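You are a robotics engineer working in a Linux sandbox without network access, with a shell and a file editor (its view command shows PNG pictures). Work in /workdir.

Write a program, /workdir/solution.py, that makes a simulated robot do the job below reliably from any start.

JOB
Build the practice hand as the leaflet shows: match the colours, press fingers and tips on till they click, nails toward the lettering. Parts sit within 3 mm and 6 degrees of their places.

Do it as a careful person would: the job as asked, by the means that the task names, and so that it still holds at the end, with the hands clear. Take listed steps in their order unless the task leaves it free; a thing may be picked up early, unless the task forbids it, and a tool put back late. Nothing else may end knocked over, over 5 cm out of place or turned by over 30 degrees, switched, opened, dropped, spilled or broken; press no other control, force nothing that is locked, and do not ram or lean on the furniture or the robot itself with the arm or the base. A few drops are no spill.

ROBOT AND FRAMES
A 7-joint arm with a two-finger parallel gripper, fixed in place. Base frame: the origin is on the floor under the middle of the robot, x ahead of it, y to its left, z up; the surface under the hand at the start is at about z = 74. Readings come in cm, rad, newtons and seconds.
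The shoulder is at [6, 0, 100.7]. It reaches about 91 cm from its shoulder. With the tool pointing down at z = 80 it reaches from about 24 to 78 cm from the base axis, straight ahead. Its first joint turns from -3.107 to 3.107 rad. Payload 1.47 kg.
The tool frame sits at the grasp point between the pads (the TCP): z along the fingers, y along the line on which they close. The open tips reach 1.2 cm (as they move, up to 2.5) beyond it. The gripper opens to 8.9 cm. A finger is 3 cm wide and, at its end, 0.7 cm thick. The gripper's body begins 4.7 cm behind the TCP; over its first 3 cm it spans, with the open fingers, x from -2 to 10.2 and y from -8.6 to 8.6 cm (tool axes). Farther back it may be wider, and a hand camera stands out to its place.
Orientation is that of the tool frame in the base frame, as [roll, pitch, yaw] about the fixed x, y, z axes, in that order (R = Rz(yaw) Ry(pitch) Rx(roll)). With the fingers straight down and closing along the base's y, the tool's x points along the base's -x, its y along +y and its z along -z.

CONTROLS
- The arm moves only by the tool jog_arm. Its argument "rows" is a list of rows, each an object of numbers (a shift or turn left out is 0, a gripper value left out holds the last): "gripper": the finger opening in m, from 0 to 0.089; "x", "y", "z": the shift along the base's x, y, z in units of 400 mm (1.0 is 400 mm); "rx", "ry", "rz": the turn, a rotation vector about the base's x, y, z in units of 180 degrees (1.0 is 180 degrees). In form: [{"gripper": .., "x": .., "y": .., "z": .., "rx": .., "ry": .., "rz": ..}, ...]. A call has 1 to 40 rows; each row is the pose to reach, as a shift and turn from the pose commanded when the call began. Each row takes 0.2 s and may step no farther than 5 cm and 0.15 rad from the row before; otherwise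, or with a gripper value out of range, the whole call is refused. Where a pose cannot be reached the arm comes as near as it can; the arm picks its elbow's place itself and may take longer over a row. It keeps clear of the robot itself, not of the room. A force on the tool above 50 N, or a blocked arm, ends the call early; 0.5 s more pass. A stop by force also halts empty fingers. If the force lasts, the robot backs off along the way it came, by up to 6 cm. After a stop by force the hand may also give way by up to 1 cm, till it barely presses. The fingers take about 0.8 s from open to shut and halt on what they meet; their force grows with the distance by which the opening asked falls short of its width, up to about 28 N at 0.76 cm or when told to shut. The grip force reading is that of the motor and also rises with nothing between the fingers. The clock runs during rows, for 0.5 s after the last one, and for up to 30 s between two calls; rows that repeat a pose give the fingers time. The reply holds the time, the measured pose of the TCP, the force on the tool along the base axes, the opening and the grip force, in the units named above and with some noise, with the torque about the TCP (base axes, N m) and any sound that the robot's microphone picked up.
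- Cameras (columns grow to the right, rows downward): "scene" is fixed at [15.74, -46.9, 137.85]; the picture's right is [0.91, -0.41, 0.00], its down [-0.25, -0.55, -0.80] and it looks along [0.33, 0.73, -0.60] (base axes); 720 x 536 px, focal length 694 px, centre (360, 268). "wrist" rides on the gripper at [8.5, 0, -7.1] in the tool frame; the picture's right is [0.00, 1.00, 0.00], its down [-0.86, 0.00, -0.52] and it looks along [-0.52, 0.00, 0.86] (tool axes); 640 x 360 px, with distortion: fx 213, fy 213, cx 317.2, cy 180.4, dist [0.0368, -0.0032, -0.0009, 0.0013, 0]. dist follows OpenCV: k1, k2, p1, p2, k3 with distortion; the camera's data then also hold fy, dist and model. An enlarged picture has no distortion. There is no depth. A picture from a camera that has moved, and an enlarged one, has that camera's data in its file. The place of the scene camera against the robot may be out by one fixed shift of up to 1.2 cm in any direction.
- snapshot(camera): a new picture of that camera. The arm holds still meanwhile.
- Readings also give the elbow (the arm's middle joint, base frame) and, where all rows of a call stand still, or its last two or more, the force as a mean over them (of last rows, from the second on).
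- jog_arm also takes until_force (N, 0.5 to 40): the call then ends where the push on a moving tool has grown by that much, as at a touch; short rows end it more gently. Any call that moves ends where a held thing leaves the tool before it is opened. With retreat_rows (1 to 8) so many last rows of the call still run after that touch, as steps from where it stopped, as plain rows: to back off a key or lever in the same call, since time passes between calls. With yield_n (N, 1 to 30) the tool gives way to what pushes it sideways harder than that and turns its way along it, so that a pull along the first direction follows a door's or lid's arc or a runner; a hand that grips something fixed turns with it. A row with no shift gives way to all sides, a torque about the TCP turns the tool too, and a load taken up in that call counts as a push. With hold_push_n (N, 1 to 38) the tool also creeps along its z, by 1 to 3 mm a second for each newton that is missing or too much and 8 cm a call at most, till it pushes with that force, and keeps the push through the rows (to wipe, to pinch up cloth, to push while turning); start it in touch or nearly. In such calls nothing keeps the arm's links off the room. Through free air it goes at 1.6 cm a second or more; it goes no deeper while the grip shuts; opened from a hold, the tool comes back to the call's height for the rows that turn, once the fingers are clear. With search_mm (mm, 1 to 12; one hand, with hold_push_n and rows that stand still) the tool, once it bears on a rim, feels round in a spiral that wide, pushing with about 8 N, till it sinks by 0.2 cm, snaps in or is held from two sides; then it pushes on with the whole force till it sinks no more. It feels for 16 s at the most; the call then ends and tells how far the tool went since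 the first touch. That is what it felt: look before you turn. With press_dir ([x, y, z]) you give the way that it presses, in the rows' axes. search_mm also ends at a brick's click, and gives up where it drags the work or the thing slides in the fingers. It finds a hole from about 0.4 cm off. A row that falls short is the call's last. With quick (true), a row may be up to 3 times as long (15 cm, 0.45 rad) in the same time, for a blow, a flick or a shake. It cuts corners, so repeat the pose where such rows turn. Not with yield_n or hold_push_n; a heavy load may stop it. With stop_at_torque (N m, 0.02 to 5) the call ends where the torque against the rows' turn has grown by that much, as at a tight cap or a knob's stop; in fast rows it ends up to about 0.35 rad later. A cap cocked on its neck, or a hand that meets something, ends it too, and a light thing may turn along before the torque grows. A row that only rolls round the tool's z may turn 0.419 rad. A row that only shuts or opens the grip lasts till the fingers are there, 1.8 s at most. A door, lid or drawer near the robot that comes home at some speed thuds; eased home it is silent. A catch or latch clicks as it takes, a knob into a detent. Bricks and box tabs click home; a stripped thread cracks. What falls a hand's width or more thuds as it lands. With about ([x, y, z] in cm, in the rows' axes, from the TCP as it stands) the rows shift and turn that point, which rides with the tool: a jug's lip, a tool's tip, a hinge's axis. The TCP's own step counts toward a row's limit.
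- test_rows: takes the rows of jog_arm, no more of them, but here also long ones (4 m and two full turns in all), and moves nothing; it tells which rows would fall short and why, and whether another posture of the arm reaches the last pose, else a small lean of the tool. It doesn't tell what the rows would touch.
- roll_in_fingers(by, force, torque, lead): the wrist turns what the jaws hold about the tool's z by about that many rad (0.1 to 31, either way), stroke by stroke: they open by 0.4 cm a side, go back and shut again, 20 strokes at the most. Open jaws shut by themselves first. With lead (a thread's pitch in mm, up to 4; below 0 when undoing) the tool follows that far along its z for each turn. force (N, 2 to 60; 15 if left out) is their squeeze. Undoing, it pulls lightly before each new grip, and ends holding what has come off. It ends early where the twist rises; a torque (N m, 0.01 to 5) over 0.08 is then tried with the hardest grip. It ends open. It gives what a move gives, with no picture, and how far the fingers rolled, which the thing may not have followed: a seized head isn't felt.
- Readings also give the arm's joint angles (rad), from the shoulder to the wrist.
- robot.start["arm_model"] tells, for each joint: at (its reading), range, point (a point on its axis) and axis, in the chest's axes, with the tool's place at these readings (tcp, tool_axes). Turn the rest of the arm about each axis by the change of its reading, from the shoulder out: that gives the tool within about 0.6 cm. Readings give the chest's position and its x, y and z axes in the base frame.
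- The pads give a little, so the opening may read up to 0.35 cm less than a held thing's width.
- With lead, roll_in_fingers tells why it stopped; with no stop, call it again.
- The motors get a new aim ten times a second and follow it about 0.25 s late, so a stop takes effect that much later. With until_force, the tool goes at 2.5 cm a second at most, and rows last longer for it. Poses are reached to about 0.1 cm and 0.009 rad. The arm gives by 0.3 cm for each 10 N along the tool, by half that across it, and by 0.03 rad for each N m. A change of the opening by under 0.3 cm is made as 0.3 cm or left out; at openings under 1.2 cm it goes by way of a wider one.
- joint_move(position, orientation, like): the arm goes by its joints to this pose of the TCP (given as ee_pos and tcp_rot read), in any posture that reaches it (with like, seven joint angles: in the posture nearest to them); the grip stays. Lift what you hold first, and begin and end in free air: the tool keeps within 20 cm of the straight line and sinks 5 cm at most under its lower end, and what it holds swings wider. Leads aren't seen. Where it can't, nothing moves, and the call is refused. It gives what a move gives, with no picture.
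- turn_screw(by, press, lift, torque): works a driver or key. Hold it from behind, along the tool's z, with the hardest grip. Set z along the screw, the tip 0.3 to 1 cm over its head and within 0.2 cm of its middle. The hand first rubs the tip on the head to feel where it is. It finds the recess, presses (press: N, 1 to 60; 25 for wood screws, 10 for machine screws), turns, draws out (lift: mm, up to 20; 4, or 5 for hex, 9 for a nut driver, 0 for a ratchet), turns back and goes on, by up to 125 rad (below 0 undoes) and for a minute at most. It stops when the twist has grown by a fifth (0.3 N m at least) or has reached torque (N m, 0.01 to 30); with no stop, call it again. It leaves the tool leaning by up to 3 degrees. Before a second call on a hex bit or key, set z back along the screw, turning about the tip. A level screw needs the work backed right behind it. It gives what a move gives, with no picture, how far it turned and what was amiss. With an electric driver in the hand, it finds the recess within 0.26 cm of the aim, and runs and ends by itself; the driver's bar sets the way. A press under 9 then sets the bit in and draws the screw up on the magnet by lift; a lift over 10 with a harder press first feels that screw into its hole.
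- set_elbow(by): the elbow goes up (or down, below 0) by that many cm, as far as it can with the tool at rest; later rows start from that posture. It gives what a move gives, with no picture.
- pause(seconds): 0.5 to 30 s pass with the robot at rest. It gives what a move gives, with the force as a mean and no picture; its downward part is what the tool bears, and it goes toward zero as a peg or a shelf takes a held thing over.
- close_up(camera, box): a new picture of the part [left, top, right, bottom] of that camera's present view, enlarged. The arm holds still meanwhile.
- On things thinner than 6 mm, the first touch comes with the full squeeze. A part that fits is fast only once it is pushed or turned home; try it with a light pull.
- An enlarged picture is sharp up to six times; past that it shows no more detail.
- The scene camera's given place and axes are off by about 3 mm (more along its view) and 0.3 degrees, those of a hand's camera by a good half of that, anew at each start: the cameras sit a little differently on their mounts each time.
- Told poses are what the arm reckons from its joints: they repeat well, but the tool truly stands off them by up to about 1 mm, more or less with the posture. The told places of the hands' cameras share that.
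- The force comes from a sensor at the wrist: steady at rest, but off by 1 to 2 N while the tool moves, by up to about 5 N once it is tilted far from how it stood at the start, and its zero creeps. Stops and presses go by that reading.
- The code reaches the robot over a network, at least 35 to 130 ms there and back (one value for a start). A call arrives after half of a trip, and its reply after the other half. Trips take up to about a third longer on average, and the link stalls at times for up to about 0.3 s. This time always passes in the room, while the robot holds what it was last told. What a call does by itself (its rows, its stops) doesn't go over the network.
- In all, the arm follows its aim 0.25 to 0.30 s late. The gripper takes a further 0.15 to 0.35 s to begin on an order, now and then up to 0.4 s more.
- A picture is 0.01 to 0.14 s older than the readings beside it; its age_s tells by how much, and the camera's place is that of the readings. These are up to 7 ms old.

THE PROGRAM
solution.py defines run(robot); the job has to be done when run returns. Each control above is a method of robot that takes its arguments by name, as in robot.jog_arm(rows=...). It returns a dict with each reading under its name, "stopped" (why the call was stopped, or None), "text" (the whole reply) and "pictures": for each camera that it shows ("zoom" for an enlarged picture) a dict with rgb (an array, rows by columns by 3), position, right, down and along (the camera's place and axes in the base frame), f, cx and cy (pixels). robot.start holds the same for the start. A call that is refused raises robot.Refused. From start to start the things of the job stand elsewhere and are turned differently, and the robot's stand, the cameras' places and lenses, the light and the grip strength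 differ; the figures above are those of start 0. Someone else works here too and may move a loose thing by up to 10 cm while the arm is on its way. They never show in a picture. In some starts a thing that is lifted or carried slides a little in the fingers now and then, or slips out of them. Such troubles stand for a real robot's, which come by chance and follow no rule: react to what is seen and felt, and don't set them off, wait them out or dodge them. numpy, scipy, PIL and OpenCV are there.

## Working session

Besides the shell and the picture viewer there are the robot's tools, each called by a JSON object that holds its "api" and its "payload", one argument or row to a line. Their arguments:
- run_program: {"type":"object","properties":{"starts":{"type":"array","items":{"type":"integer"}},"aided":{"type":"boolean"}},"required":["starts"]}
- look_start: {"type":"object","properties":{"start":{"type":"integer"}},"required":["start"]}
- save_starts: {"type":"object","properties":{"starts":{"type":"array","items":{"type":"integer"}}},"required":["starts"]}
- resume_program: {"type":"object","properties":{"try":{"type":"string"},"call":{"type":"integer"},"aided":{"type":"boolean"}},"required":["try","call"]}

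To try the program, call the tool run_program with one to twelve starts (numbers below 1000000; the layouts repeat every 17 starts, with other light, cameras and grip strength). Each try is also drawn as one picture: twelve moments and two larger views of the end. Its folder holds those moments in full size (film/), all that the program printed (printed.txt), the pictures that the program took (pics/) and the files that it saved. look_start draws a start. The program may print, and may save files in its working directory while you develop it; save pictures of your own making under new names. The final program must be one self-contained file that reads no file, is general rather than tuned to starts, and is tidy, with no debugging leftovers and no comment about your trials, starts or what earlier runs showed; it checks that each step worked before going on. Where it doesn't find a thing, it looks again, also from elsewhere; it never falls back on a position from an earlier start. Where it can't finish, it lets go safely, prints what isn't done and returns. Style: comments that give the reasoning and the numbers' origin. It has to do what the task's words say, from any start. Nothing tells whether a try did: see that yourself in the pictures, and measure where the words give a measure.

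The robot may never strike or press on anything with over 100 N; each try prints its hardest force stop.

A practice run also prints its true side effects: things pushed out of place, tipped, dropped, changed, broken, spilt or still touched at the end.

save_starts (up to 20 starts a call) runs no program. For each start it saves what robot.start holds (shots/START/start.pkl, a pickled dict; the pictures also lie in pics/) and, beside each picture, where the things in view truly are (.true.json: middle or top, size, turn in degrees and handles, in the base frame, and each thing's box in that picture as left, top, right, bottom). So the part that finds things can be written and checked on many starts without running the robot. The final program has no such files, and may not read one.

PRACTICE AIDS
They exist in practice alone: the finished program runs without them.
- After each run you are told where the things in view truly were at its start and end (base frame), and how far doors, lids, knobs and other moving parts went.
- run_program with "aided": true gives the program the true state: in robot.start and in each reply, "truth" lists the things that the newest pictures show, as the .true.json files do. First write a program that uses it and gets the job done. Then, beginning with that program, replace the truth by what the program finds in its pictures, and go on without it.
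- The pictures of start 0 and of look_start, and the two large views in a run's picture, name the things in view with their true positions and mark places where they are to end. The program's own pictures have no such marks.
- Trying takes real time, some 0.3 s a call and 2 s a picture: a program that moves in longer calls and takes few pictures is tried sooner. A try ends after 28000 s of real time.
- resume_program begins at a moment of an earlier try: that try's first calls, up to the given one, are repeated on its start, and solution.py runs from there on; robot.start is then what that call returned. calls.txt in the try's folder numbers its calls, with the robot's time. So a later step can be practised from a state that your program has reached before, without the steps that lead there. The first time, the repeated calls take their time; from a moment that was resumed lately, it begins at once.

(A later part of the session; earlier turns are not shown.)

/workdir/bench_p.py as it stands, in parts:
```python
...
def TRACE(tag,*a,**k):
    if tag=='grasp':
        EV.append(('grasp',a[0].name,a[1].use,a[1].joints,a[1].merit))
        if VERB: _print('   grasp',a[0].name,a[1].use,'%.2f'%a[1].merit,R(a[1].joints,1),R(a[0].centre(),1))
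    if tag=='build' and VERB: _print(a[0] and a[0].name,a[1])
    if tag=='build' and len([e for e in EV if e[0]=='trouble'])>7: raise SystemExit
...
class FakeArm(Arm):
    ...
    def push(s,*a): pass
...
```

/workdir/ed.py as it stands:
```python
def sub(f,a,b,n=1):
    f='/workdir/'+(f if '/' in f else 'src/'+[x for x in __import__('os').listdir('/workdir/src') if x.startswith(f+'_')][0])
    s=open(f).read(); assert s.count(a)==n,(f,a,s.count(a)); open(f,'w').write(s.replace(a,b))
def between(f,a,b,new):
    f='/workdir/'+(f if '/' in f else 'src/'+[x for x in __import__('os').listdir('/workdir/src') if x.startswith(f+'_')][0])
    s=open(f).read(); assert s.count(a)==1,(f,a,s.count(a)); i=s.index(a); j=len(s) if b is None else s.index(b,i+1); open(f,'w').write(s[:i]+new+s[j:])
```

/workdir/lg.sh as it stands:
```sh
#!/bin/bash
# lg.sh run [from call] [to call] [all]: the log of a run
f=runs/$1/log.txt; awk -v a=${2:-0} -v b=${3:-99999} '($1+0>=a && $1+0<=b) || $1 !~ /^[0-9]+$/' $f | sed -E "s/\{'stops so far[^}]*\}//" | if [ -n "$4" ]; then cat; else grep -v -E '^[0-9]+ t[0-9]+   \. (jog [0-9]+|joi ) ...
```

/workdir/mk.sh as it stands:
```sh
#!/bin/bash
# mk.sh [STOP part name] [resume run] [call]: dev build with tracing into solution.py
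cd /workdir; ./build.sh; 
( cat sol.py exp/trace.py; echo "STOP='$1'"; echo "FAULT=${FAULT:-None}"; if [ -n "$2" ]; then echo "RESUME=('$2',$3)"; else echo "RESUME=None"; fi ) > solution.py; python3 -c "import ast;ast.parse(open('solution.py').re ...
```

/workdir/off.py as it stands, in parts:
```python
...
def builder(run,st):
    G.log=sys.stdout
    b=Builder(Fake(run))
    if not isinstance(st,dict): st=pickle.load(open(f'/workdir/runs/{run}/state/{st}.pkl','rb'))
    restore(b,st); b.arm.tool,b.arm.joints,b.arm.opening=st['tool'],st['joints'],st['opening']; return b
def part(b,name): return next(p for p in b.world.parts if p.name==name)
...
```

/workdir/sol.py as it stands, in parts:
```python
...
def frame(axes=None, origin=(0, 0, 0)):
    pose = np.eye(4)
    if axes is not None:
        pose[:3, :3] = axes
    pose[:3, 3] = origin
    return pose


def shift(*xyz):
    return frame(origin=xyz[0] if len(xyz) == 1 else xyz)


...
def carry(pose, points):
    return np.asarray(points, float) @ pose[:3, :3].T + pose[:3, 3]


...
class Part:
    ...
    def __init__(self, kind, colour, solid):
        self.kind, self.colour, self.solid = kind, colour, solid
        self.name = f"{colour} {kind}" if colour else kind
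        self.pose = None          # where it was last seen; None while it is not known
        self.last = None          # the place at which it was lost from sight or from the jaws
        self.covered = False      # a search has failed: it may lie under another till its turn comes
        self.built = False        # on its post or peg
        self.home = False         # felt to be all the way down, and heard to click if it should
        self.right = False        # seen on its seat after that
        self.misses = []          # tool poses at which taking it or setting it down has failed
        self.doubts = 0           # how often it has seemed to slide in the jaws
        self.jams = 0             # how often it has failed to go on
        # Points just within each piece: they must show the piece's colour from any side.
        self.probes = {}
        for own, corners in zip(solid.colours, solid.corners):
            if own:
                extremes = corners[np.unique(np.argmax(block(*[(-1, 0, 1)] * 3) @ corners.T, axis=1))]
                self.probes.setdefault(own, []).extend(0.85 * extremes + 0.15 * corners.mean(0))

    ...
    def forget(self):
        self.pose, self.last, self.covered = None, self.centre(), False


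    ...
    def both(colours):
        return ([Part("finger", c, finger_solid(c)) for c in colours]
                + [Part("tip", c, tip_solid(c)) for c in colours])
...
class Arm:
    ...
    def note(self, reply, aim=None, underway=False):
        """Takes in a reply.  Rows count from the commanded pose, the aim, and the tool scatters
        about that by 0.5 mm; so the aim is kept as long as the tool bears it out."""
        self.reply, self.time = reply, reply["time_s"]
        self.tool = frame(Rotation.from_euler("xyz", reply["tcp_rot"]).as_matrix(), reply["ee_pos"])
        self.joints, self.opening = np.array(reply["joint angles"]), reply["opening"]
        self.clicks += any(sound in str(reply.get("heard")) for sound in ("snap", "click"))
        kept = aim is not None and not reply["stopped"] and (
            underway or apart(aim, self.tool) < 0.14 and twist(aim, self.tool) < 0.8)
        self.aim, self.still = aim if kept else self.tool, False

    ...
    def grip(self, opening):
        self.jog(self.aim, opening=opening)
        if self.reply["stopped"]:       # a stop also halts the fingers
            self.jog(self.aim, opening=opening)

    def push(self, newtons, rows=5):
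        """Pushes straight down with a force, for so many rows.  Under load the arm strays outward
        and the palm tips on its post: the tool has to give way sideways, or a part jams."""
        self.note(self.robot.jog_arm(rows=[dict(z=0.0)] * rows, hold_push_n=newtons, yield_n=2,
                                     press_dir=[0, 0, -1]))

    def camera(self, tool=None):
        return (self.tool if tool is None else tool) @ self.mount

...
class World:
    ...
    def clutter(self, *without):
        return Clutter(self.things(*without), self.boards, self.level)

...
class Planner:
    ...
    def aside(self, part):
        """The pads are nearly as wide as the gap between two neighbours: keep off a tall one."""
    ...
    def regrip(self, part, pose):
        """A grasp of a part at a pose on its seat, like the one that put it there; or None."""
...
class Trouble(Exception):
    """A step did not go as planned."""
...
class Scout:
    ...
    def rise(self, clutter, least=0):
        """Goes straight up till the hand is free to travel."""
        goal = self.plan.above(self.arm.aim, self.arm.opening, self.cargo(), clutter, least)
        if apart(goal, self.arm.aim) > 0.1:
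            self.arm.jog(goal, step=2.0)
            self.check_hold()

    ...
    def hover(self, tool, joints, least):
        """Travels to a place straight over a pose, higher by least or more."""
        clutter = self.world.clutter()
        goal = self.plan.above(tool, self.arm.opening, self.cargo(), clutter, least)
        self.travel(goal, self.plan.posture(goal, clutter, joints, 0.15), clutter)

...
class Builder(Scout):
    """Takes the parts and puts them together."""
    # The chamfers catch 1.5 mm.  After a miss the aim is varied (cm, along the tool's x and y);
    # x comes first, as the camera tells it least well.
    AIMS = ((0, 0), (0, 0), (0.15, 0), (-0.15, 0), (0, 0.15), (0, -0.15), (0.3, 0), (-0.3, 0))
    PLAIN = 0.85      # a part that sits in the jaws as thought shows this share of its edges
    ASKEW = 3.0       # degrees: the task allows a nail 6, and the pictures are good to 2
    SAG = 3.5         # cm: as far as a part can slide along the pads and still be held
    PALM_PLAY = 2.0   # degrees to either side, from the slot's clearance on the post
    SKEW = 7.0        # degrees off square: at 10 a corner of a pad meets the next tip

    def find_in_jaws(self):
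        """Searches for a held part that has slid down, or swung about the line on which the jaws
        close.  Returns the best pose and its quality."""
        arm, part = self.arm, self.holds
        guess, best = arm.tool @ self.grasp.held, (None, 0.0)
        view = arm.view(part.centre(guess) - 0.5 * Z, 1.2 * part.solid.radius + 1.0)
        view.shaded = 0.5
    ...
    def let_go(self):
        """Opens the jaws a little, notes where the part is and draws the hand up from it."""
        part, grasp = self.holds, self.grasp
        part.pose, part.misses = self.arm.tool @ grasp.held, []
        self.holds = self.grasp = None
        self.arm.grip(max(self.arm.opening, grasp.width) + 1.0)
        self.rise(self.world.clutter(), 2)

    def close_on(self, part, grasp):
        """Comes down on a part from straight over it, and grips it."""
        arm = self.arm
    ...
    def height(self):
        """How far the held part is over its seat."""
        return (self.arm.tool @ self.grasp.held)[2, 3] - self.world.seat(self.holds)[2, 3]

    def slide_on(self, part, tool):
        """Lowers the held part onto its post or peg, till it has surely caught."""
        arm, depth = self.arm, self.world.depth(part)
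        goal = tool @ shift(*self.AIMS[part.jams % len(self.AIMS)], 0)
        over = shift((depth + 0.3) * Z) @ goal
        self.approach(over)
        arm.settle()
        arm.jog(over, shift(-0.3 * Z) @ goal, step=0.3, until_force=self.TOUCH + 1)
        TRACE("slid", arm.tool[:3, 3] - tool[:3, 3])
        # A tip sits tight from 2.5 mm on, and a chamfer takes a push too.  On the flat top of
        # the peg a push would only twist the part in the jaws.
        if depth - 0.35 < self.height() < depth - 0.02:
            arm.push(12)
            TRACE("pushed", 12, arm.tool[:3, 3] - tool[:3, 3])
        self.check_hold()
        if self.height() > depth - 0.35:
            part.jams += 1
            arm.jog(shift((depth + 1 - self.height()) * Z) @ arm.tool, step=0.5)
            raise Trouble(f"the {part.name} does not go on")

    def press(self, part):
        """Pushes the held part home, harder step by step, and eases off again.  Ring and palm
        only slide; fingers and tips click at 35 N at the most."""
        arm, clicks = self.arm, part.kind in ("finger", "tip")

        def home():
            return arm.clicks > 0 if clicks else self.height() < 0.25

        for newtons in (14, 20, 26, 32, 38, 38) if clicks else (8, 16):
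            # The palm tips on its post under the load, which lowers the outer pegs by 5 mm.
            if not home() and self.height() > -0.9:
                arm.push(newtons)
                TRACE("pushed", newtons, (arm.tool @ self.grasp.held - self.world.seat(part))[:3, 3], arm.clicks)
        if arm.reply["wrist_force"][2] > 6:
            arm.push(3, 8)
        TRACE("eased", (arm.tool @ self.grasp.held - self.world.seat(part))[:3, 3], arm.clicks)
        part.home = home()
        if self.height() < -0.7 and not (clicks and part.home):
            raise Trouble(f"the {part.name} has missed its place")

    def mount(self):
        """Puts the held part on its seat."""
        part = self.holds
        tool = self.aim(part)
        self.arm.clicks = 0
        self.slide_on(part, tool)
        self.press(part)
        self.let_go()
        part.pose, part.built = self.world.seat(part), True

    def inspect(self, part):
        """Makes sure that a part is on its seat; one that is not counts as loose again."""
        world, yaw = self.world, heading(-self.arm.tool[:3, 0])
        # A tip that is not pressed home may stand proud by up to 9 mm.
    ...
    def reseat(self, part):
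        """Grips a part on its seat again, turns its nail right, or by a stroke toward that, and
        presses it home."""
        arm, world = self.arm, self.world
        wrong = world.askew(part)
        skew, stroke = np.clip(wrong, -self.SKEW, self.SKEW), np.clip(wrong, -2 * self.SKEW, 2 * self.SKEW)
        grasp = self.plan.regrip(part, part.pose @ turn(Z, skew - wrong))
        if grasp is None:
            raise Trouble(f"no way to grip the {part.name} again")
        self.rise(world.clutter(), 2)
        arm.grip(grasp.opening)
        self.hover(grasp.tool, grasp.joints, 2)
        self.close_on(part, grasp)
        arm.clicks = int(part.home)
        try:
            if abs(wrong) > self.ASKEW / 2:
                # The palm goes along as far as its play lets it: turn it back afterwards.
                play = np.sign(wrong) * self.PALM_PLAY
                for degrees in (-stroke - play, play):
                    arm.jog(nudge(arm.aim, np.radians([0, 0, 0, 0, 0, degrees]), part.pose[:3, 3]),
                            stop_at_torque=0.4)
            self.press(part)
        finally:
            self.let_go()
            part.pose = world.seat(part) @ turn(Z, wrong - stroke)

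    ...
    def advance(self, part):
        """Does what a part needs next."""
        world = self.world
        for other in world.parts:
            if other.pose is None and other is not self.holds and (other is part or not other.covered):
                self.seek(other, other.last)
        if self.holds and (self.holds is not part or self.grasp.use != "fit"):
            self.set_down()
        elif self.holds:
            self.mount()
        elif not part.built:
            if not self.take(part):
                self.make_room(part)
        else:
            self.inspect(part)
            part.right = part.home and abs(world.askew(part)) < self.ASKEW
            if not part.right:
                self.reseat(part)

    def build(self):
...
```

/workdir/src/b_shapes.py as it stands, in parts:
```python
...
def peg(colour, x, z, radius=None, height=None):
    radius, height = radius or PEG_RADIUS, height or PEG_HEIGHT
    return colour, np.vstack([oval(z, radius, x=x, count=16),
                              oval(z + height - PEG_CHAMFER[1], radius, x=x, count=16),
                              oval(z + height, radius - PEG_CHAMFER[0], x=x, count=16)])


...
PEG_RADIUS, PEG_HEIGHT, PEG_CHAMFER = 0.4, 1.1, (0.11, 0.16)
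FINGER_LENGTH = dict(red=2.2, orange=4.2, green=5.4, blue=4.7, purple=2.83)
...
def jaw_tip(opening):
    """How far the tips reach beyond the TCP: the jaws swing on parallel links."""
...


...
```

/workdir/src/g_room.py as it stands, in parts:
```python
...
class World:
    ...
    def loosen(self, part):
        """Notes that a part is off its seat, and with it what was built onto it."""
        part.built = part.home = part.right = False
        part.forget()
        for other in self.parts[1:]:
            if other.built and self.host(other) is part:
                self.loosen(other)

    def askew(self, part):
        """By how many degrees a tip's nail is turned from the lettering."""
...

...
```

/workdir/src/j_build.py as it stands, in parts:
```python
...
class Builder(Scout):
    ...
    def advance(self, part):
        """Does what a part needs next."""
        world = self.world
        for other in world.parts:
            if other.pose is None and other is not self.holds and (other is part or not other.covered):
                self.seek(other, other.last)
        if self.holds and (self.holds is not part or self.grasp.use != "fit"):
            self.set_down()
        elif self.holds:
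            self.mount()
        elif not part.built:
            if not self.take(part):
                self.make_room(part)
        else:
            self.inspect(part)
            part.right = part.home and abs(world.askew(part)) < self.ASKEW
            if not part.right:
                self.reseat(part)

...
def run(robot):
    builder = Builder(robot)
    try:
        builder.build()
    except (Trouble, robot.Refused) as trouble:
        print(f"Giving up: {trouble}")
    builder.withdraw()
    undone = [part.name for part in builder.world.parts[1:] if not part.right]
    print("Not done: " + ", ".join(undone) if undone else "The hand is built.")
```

```bash
cd /workdir; grep -n -B3 -A6 "^JAW_LAYERS" src/b_shapes.py; cat > /tmp/e.py <<'E'
from ed import *
sub('f','''        self.clicks += any(sound in str(reply.get("heard")) for sound in ("snap", "click"))
''','''        heard = str(reply.get("heard"))         # a joint snaps as it shuts and pops as it opens
        self.clicks += heard.count("snap") + heard.count("click") - heard.count("pop")
''')
between('f','''    def push(self''','''    def camera(self''','''    def push(self, newtons):
        """Pushes straight down with a force for a second.  Under load the arm strays outward
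        and the palm tips on its post: the tool has to give way sideways, or a part jams."""
        self.note(self.robot.jog_arm(rows=[dict(z=0.0)] * 5, hold_push_n=newtons, yield_n=2,
                                     press_dir=[0, 0, -1]))
        TRACE("pushed", newtons, self.tool[:3, 3], self.clicks)

    def press(self, forces, done):
        """Pushes harder step by step till done() holds, and eases off.  The arm gives by 0.3 cm
        for 10 N, and unloaded it would stand 0.1 cm inward for each: the steps undo both."""
        place = self.tool[:3, 3]
        for newtons in itertools.takewhile(lambda _: not done(), forces):
            self.push(newtons)
        for _ in range(7):
            load = self.reply["wrist_force"][2]
            if load > 5:
                self.jog(shift(*(place - self.tool[:3, 3])[:2], 0.03 * min(load, 16)) @ self.aim)
        TRACE("eased", self.tool[:3, 3] - place, self.clicks)

''')
sub('j','''    SKEW = 7.0 ''','''    FORCES = (14, 20, 26, 32, 38, 38)       # a push fit takes 35 N at the most
    SKEW = 7.0 ''')
sub('j','''        self.rise(self.world.clutter(), 2)

    def close_on''','''        self.rise(self.world.clutter(), 2)
        part.home &= self.arm.clicks > 0 or not part.clicks         # it may have popped out

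    def close_on''')
sub('j','''            arm.push(12)
            TRACE("pushed", 12, arm.tool[:3, 3] - tool[:3, 3])
''','''            arm.push(12)
''')
between('j','''    def press(self, part):''','''    def mount(self):''','''    def press(self, part):
        """Pushes the held part home; ring and palm only slide.  From 24 N on a part may creep in
        the jaws, and if these land on the palm they lever a finger out: a stiff one is left to
        stamp()."""
        def home():
            return self.arm.clicks > 0 if part.clicks else self.height() < 0.25

        forces = dict(tip=self.FORCES, finger=self.FORCES[:2]).get(part.kind, (8, 16))
        self.arm.press(forces, lambda: home() or self.height() < -0.9)
        part.home = home()
        if self.height() < -0.7 and not (part.clicks and part.home):
            raise Trouble(f"the {part.name} has missed its place")

    def stamp(self, finger):
        """Presses a finger home with the shut jaws on top of its peg.  They are in line with
        the neighbours, and keep 0.6 cm off a tall one."""
        arm, grasp = self.arm, self.plan.regrip(finger, finger.pose)
        if grasp is None:
            raise Trouble(f"no way to press the {finger.name}")
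        top = [0.6 * np.sign(self.plan.aside(finger)), 0, FINGER_LENGTH[finger.colour] + PEG_HEIGHT]
        tool = frame(grasp.tool[:3, :3], carry(finger.pose, top)) @ shift(0, 0, -jaw_tip(0))
        self.rise(self.world.clutter(), 2)
        arm.grip(0.0)
        self.hover(tool, grasp.joints, 2)
        arm.jog(shift(1.2 * Z) @ tool, shift(-0.5 * Z) @ tool, step=0.3, until_force=self.TOUCH)
        if not arm.reply["stopped"] or arm.tool[2, 3] > tool[2, 3] + 1.2:
            raise Trouble(f"the peg of the {finger.name} is not where it should be")
        arm.clicks = 0
        arm.press(self.FORCES, lambda: arm.clicks > 0 or arm.tool[2, 3] < tool[2, 3] - 0.8)
        self.rise(self.world.clutter(), 2)
        finger.home = arm.clicks > 0

''')
sub('j','''        arm.clicks = int(part.home)
''','''        arm.clicks = 1 if part.home else min(arm.clicks, 0)     # under 0 its finger has popped, too
''')
sub('j','''            if not part.right:
                self.reseat(part)
''','''            if not part.right:
                self.stamp(part) if part.kind == "finger" else self.reseat(part)
''')
E
./x /tmp/e.py; grep -n "self.name = f" src/*.py; grep -n 'kind in ("finger", "tip")\|kind not in ("finger", "tip")' src/*.py
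```

```text
167-
168-# The jaws in the tool frame, from enlarged pictures: a rubber pad on a plate with a rib behind.
169-# Each layer: half width, from and to (out from the pad's face), set-back at the tip, rounding.
170:JAW_LAYERS = ((1.465, 0.0, 0.2, 0.11, 0.28), (1.58, 0.2, 0.7, 0.0, 0.34), (0.8, 0.7, 1.35, 0.95, 0.02))
171-JAW_LENGTH, JAW_LINK, JAW_PIVOT = 4.1, 5.45, (0.93, -2.95)
172-
173-
174-def jaw_tip(opening):
175-    """How far the tips reach beyond the TCP: the jaws swing on parallel links."""
176-    return JAW_PIVOT[1] + np.sqrt(JAW_LINK ** 2 - (opening / 2 - JAW_PIVOT[0]) ** 2)
src/d_find.py:10:        self.name = f"{colour} {kind}" if colour else kind
src/g_room.py:164:        centre, level = part.centre(pose), part.kind in ("finger", "tip") and abs(pose[2, 2]) < LEVEL
src/h_plan.py:45:    if part.kind in ("finger", "tip"):
src/h_plan.py:306:        if part.kind not in ("finger", "tip"):
src/h_plan.py:378:            rolls = np.linalg.norm(np.cross(unit(way), part.pose[:3, 2])) * (part.kind in ("finger", "tip"))
src/j_build.py:14:        rolled = turned @ held[:3, 2] * (part.kind in ("finger", "tip"))
```

```bash
cd /workdir; sed -i 's/part.kind in ("finger", "tip")/part.digit/; s/part.kind not in ("finger", "tip")/not part.digit/' src/g_room.py src/h_plan.py src/j_build.py; sed -i 's/ \* (part.digit)/ * part.digit/; s/part\.clicks/part.digit/g' src/h_plan.py src/j_build.py; cat > /tmp/e.py <<'E'
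from ed import *
sub('d','''        self.pose = None          # where it was last seen''','''        self.digit = kind in ("finger", "tip")      # round, and it clicks home
        self.pose = None          # where it was last seen''')
sub('d','''        self.jams = 0             # how often it has failed to go on
''','''        self.jams = 0             # how often it has failed to go on
        self.presses = 0          # how often it has been pressed without going home
''')
sub('g','''        part.built = part.home = part.right = False
        part.forget()''','''        part.built = part.home = part.right = False
        part.presses = 0
        part.forget()''')
sub('j','''        self.rise(self.world.clutter(), 2)
        arm.grip(0.0)
        self.hover(tool, grasp.joints, 2)
''','''        arm.clicks = 0
        self.rise(self.world.clutter(), 2)
        arm.grip(0.0)
        self.hover(tool, grasp.joints, 2)
''')
sub('j','''        arm.clicks = 0
        arm.press(self.FORCES''','''        arm.press(self.FORCES''')
sub('j','''            part.right = part.home and abs(world.askew(part)) < self.ASKEW
''','''            # What three more presses don't send home may have clicked unheard: the work goes on.
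            part.presses += not part.home
            part.right = (part.home or part.presses > 3) and abs(world.askew(part)) < self.ASKEW
''')
sub('j','''for part in builder.world.parts[1:] if not part.right]''','''for part in builder.world.parts[1:] if not (part.right and part.home)]''')
E
./x /tmp/e.py; grep -n "digit" src/*.py | cut -c1-140; grep -n "pushed\|eased" exp/trace.py; ./mk.sh "orange tip" 047_start334 565
```

```text
src/d_find.py:11:        self.digit = kind in ("finger", "tip")      # round, and it clicks home
src/g_room.py:164:        centre, level = part.centre(pose), part.digit and abs(pose[2, 2]) < LEVEL
src/h_plan.py:45:    if part.digit:
src/h_plan.py:306:        if not part.digit:
src/h_plan.py:378:            rolls = np.linalg.norm(np.cross(unit(way), part.pose[:3, 2])) * part.digit
src/j_build.py:14:        rolled = turned @ held[:3, 2] * part.digit
src/j_build.py:91:        part.home &= self.arm.clicks > 0 or not part.digit         # it may have popped out
src/j_build.py:250:            return self.arm.clicks > 0 if part.digit else self.height() < 0.25
src/j_build.py:255:        if self.height() < -0.7 and not (part.digit and part.home):
```

{"api": "resume_program", "payload": {
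  "try": "047_start334",
  "call": 565,
  "aided": true
}}

```text
start 334: the program ran to its end; ended at 746 s after 38 calls; force stops 0; side effects: none; picture: runs/052_start334/film.png
truly, at the start (base frame, cm): hand base middle [48.7, 22.3, 76.7], turned 166.0 degrees; wrist ring middle [39.2, 39.3, 75.3], turned -35.0 degrees; plastic palm middle [49.5, 49.9, 79.8], turned 157.0 degrees; plastic thumb middle [43.7, -3.8, 75.8], turned -105.0 degrees; red nailed fingertip middle [57.7, -17.4, 74.9], turned -62.0 degrees; orange pegged finger middle [50.9, -2.1, 75.7], turned 98.0 degrees; orange nailed fingertip middle [47.1, -13.8, 74.8], turned -97.0 degrees; green pegged finger middle [59.5, 5.6, 75.7], turned -28.0 degrees; green nailed fingertip middle [55.2, -14.2, 74.9], turned 169.0 degrees; blue pegged finger middle [56.7, -11.5, 75.7], turned 1.0 degrees; blue nailed fingertip middle [33.6, 4.5, 74.9], turned -88.0 degrees; purple pegged finger middle [47.3, -3.9, 75.7], turned 173.0 degrees; purple nailed fingertip middle [42.9, -17.5, 74.8], turned -149.0 degrees; parts board middle [50.3, 42.1, 75.2], turned -91.0 degrees; practice hand leaflet middle [75.6, 16.3, 87.3], turned -93.0 degrees; parts board middle [48.0, -2.0, 74.8], turned -90.0 degrees
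truly, at the end (base frame, cm): hand base middle [48.7, 22.3, 76.7], turned 166.0 degrees; wrist ring middle [48.7, 22.4, 76.5], turned 166.0 degrees; plastic palm middle [50.1, 22.0, 82.2], turned 167.0 degrees; plastic thumb middle [54.8, 20.9, 84.5], turned 115.0 degrees; red nailed fingertip middle [54.8, 21.0, 86.8], turned 168.0 degrees; orange pegged finger middle [51.9, 21.6, 88.9], turned -102.0 degrees; orange nailed fingertip middle [47.1, -13.8, 74.8], turned -97.0 degrees; green pegged finger middle [49.8, 22.1, 89.5], turned -159.0 degrees; green nailed fingertip middle [55.2, -14.2, 74.9], turned 169.0 degrees; blue pegged finger middle [47.7, 22.6, 89.1], turned -144.0 degrees; blue nailed fingertip middle [33.6, 4.5, 74.9], turned -89.0 degrees; purple pegged finger middle [45.5, 23.1, 88.2], turned 111.0 degrees; purple nailed fingertip middle [42.9, -17.5, 74.8], turned -149.0 degrees; parts board middle [50.3, 42.1, 75.2], turned -91.0 degrees; parts board middle [48.0, -2.0, 74.8], turned -90.0 degrees; practice hand leaflet middle [75.6, 16.3, 87.3], turned -93.0 degrees
```

```bash
cd /workdir && ./lg.sh 052_start334 | head -150
```

```text
565 t0 ==== build purple finger 1 cpu 1
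565 t0   == step purple finger 2 cpu 1
566 t704   . jog 10  [45.14 23.23 96.48] F [-0.5 -0.6 0.7] o 1.75 28.00   
566 t704  travelled 10 [0.6 -0.0 -0.0 2.1 -0.0 1.1 0.8] [0.5 -0.0 -0.5 0.0 -0.0 -0.0 0.0]
567 t705   . pau  {'seconds': 0.5} [45.14 23.22 96.48] F [-0.6 -0.6 0.6] o 1.75 27.70   
568 t705 held purple finger q 0.95 slid [-0.01 0.01 0.01] turned [-0.3 -0.1 1.1] T(0) d[-0.02 0.05 -0.03] tilt 0/1 yaw 166/109
570 t708   . jog 13 {'until_force': 5.0} [45.26 23.19 90.35] F [-0.3 -0.5 0.4] o 1.75 27.70   
571 t710   . pau  {'seconds': 0.5} [45.25 23.20 90.37] F [-0.4 -0.6 0.5] o 1.75 27.80   
572 t712   . jog 7 {'until_force': 5.0} [45.18 23.15 89.07] F [-0.6 -0.5 1.0] o 1.75 27.70  stopped in row 7: FORCE 
572 t712 slid [-0.04 -0.03 0.11]
573 t713   . jog 5 {'hold_push_n': 14, 'yield_n': 2} [45.19 23.25 89.03] F [-1.8 -0.7 12.1] o 1.75 28.10 [0.00 0.01 0.00]  
573 t713 pushed 14 [45.19 23.25 89.03] 0
574 t715   . jog 5 {'hold_push_n': 20, 'yield_n': 2} [45.15 23.28 89.00] F [-3.2 -0.6 18.0] o 1.75 27.50 [0.00 -0.05 0.01]  
574 t715 pushed 20 [45.15 23.28 89.00] 0
575 t716   . jog 1  [45.08 23.17 89.01] F [-1.3 1.2 11.2] o 1.75 28.10   
576 t717   . jog 1  [45.08 23.00 89.04] F [-0.5 0.9 5.3] o 1.75 27.40   
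577 t718   . jog 1  [45.15 23.09 89.05] F [-0.3 0.3 3.5] o 1.75 28.00   
577 t718 eased [-0.03 -0.06 -0.02] 0
578 t719   . jog 1  [45.11 23.02 88.86] F [-0.5 -0.5 0.7] o 2.77 0.00   
579 t720   . jog 4  [45.09 23.02 94.89] F [-0.6 -0.4 0.8] o 2.77 0.00   
579 t720   == step purple finger 3 cpu 1
580 t721   . pau  {'seconds': 0.5} [45.08 23.01 94.84] F [-0.6 -0.5 0.7] o 2.77 0.00   
582 t721 confirm purple finger q 0.98 v1 moved [-0.07 -0.05 -0.01] 0.1 T(0) d[-0.11 0.06 -0.16] tilt 0/0 yaw 166/111
582 t721 seated purple finger [0.05 0.07 -0.01] [0.0 0.1 0.0] T(0) d[-0.11 0.06 -0.16] tilt 0/0 yaw 166/111
583 t723   . jog 2  [45.06 22.95 96.90] F [-0.5 -0.4 0.3] o 2.77 0.10   
584 t724   . jog 1  [45.07 22.97 96.88] F [-0.5 -0.5 0.6] o 0.00 22.50   
585 t725   . jog 1  [44.81 23.18 95.55] F [-0.4 -0.6 0.8] o 0.00 22.70   
585 t725  travelled 1 [0.6 -0.0 -0.0 2.1 -0.0 1.1 0.8] [0.4 -0.0 -0.4 0.0 -0.0 0.0 0.0]
586 t728   . jog 12 {'until_force': 4.0} [44.86 23.20 92.66] F [-0.3 -0.4 1.6] o 0.00 21.40  stopped in row 12: FORCE 
587 t730   . jog 5 {'hold_push_n': 14, 'yield_n': 2} [45.05 23.35 92.60] F [-1.9 -1.1 13.4] o 0.00 22.20 [0.05 -0.10 0.00]  
587 t730 pushed 14 [45.05 23.35 92.60] 0
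588 t732   . jog 5 {'hold_push_n': 20, 'yield_n': 2} [45.08 23.45 92.59] F [-2.8 -1.0 19.6] o 0.00 22.00 [0.04 -0.12 -0.02]  
588 t732 pushed 20 [45.08 23.45 92.59] 0
589 t733   . jog 5 {'hold_push_n': 26, 'yield_n': 2} [45.03 23.50 92.56] F [-3.3 -1.5 25.6] o 0.00 22.10 [0.02 -0.14 -0.03]  
589 t733 pushed 26 [45.03 23.50 92.56] 0
590 t735   . jog 5 {'hold_push_n': 32, 'yield_n': 2} [44.91 23.51 92.53] F [-4.2 -0.9 32.0] o 0.00 21.20 [-0.05 -0.14 -0.03]  
590 t735 pushed 32 [44.91 23.51 92.53] 0
591 t736   . jog 5 {'hold_push_n': 38, 'yield_n': 2} [44.75 23.63 92.47] F [-5.5 -1.6 37.7] o 0.00 21.90 [-0.07 -0.17 -0.04]  
591 t736 pushed 38 [44.75 23.63 92.47] 0
592 t738   . jog 5 {'hold_push_n': 38, 'yield_n': 2} [44.34 23.53 92.37] F [-5.8 -1.5 37.9] o 0.00 22.10 [-0.04 -0.19 -0.03]  {'heard': 'snap'}
592 t738 pushed 38 [44.34 23.53 92.37] 1
593 t739   . jog 1  [44.73 23.29 92.46] F [-4.2 1.0 30.4] o 0.00 21.90   
594 t740   . jog 1  [44.81 23.11 92.50] F [-4.3 2.6 23.7] o 0.00 22.50   
595 t741   . jog 1  [44.79 23.05 92.50] F [-2.0 1.8 16.4] o 0.00 21.70   
596 t742   . jog 1  [44.68 23.06 92.50] F [-0.9 0.7 8.7] o 0.00 22.10   
597 t742   . jog 1  [44.84 23.13 92.54] F [-0.9 0.3 5.7] o 0.00 22.00   
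598 t743   . jog 1  [44.80 23.10 92.55] F [-0.4 0.0 3.1] o 0.00 21.70   
598 t743 eased [-0.06 -0.10 -0.11] 1
599 t744   . jog 2  [44.83 23.00 95.43] F [-0.5 -0.7 0.7] o 0.00 23.40   
599 t744   == step purple finger 4 cpu 1
600 t745   . pau  {'seconds': 0.5} [44.82 23.03 95.40] F [-0.5 -0.6 0.6] o 0.00 22.70   
602 t745 confirm purple finger q 0.98 v1 moved [0.05 -0.05 -0.01] 0.1 T(0) d[0.01 -0.04 -0.06] tilt 0/0 yaw 166/111
602 t745 seated purple finger [-0.06 0.04 -0.01] [0.0 -0.0 0.0] T(0) d[0.01 -0.04 -0.06] tilt 0/0 yaw 166/111
602 t745 ==== build orange tip 1 cpu 2
602 t745 END cpu 2
```

```bash
cd /workdir && wc -l src/*.py && cat src/f_robot.py
```

```text
    83 src/a_head.py
   211 src/b_shapes.py
   244 src/c_vision.py
   300 src/d_find.py
    64 src/e_arm.py
   137 src/f_robot.py
   226 src/g_room.py
   490 src/h_plan.py
   306 src/i_scout.py
   446 src/j_build.py
  2507 total


# ---------------------------------------------------------------- the robot

DOWN = np.diag([-1.0, 1, -1, 1])


def tool_pose(tcp, yaw, tilt=0.0):
    """Fingers down, the camera on the side away from the heading yaw; a tilt swings the
    fingers toward the camera's side, which lifts the camera."""
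    return shift(tcp) @ turn(Z, yaw) @ turn(Y, tilt) @ DOWN


def camera_pose(picture):
    axes = np.array([picture["right"], picture["down"], picture["along"]]).T
    return frame(Rotation.from_matrix(axes).as_matrix(), picture["position"])


class Arm:
    """The controls, with poses as matrices."""

    def __init__(self, robot):
        self.robot, self.chain, self.clicks = robot, Chain(robot.start), 0
        self.note(robot.start)
        self.lens = robot.start["pictures"]["wrist"]
        self.mount, self.gains = inverse(self.tool) @ camera_pose(self.lens), np.ones(3)
        self.calibrated = False

    def note(self, reply, aim=None, underway=False):
        """Takes in a reply.  Rows count from the commanded pose, the aim, and the tool scatters
        about that by 0.5 mm; so the aim is kept as long as the tool bears it out."""
        self.reply, self.time = reply, reply["time_s"]
        self.tool = frame(Rotation.from_euler("xyz", reply["tcp_rot"]).as_matrix(), reply["ee_pos"])
        self.joints, self.opening = np.array(reply["joint angles"]), reply["opening"]
        heard = str(reply.get("heard"))         # a joint snaps as it shuts and pops as it opens
        self.clicks += heard.count("snap") + heard.count("click") - heard.count("pop")
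        kept = aim is not None and not reply["stopped"] and (
            underway or apart(aim, self.tool) < 0.14 and twist(aim, self.tool) < 0.8)
        self.aim, self.still = aim if kept else self.tool, False

    def settle(self):
        """The reply to a move comes while the tool still swings by up to 1 mm: waits for it to
        stand.  The next rows then count from where it really is."""
        if not self.still:
            self.note(self.robot.pause(seconds=0.5))
            self.still = True

    def jog(self, *stops, opening=None, step=4.8, **options):
        """Straight moves from stop to stop, in rows of so many cm at most."""
        poses = []
        for start, end in zip((self.aim, *stops), stops):
            move = np.append(end[:3, 3] - start[:3, 3], rotvec(end @ inverse(start)))
            count = int(max(np.linalg.norm(move[:3]) / step, np.linalg.norm(move[3:]) / 0.145)) + 1
            poses += [nudge(start, move * (i + 1) / count, start[:3, 3]) for i in range(count)]
        grip = {} if opening is None else dict(gripper=float(np.clip(opening / 100, 0, 0.089)))
        while poses:
            moves = [np.append((pose[:3, 3] - self.aim[:3, 3]) / 40, rotvec(pose @ inverse(self.aim)) / np.pi)
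                     for pose in poses[:40]]
            # A rotation vector flips at half a turn: end the call before that.
            moves = list(itertools.takewhile(lambda move: np.linalg.norm(move[3:]) < 0.95, moves))
            rows = [dict(zip(("x", "y", "z", "rx", "ry", "rz"), move.tolist()), **grip) for move in moves]
            aim, poses = poses[len(rows) - 1], poses[len(rows):]
            self.note(self.robot.jog_arm(rows=rows, **options), aim, bool(poses))
            if self.reply["stopped"]:
                return

    def grip(self, opening):
        self.jog(self.aim, opening=opening)
        if self.reply["stopped"]:       # a stop also halts the fingers
            self.jog(self.aim, opening=opening)

    def push(self, newtons):
        """Pushes straight down with a force for a second.  Under load the arm strays outward
        and the palm tips on its post: the tool has to give way sideways, or a part jams."""
        self.note(self.robot.jog_arm(rows=[dict(z=0.0)] * 5, hold_push_n=newtons, yield_n=2,
                                     press_dir=[0, 0, -1]))
        TRACE("pushed", newtons, self.tool[:3, 3], self.clicks)

    def press(self, forces, done):
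        """Pushes harder step by step till done() holds, and eases off.  The arm gives by 0.3 cm
        for 10 N, and unloaded it would stand 0.1 cm inward for each: the steps undo both."""
        place = self.tool[:3, 3]
        for newtons in itertools.takewhile(lambda _: not done(), forces):
            self.push(newtons)
        for _ in range(7):
            load = self.reply["wrist_force"][2]
            if load > 5:
                self.jog(shift(*(place - self.tool[:3, 3])[:2], 0.03 * min(load, 16)) @ self.aim)
        TRACE("eased", self.tool[:3, 3] - place, self.clicks)

    def camera(self, tool=None):
        return (self.tool if tool is None else tool) @ self.mount

    def view(self, point, radius):
        """An enlarged picture from the hand's camera that shows a ball about a point."""
        self.settle()
        local = carry(inverse(self.camera()), point)
        flat = local[:2] / max(local[2], 1.0)
        lens = self.lens
        middle = [lens["cx"], lens["cy"]] + lens["f"] * flat * (1 + lens["dist"][0] * (flat @ flat))
        size = np.array(lens["rgb"].shape[1::-1])
        wanted = lens["f"] * radius / max(local[2], 1.0) * np.sqrt(1 + flat @ flat)
        half = size * np.clip(wanted / size[1], 1 / 12, 1 / 2)     # sharp up to six times
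        middle = np.clip(middle, half, size - half)
        reply = self.robot.close_up(camera="wrist", box=np.append(middle - half, middle + half).tolist())
        # The camera's place comes from the tool's pose, not from the picture's data: the two
        # differ by about 1 mm, and it is the tool that has to be aimed.
        hand = [(jaws_solid(self.opening), self.tool), (knuckles_solid(self.opening), self.tool)]
        return View(reply["pictures"]["zoom"], self.camera(), self.gains, hand)

    def calibrate(self):
        """Finds how the hand's camera sits on its mount, from the jaws that it sees."""
        self.grip(4.0)
        view = self.view(carry(self.tool, [0, 0, 1.8]), 1.9)
        jaws, view.hand = view.hand[0], []
        # The mount is told to 0.2 degrees, but only to 2 or 3 mm.
        seen, quality = fit(*jaws, [view], near(self.tool, 0.3, 0.05),
                            reaches=(0.5, 0.4, 0.3, 0.2, 0.1, 0.05, 0.04))
        TRACE("jaws", quality, (inverse(self.tool) @ seen)[:3, 3])
        if quality > 0.6:
            self.mount, self.calibrated = inverse(seen) @ view.pose, True
        self.grip(8.9)

    def lift_elbow(self):
        """The arm lets its elbow drift sideways, and then its wrist may flip: sets it up again."""
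        best = self.chain.solve(self.tool, self.joints)
        if best is not None:
            sag = self.chain.forward(best)[1][3, 2] - self.chain.forward(self.joints)[1][3, 2]
            if sag > 0.6:
                self.note(self.robot.set_elbow(by=float(sag) + 2), self.aim)
                TRACE("elbow", sag, self.joints - best)

    def swing(self, pose, joints):
        """Goes to a pose by the joints, which also sets the posture."""
        self.note(self.robot.joint_move(
            position=pose[:3, 3].tolist(), like=joints.tolist(),
            orientation=Rotation.from_matrix(pose[:3, :3]).as_euler("xyz").tolist()))
```

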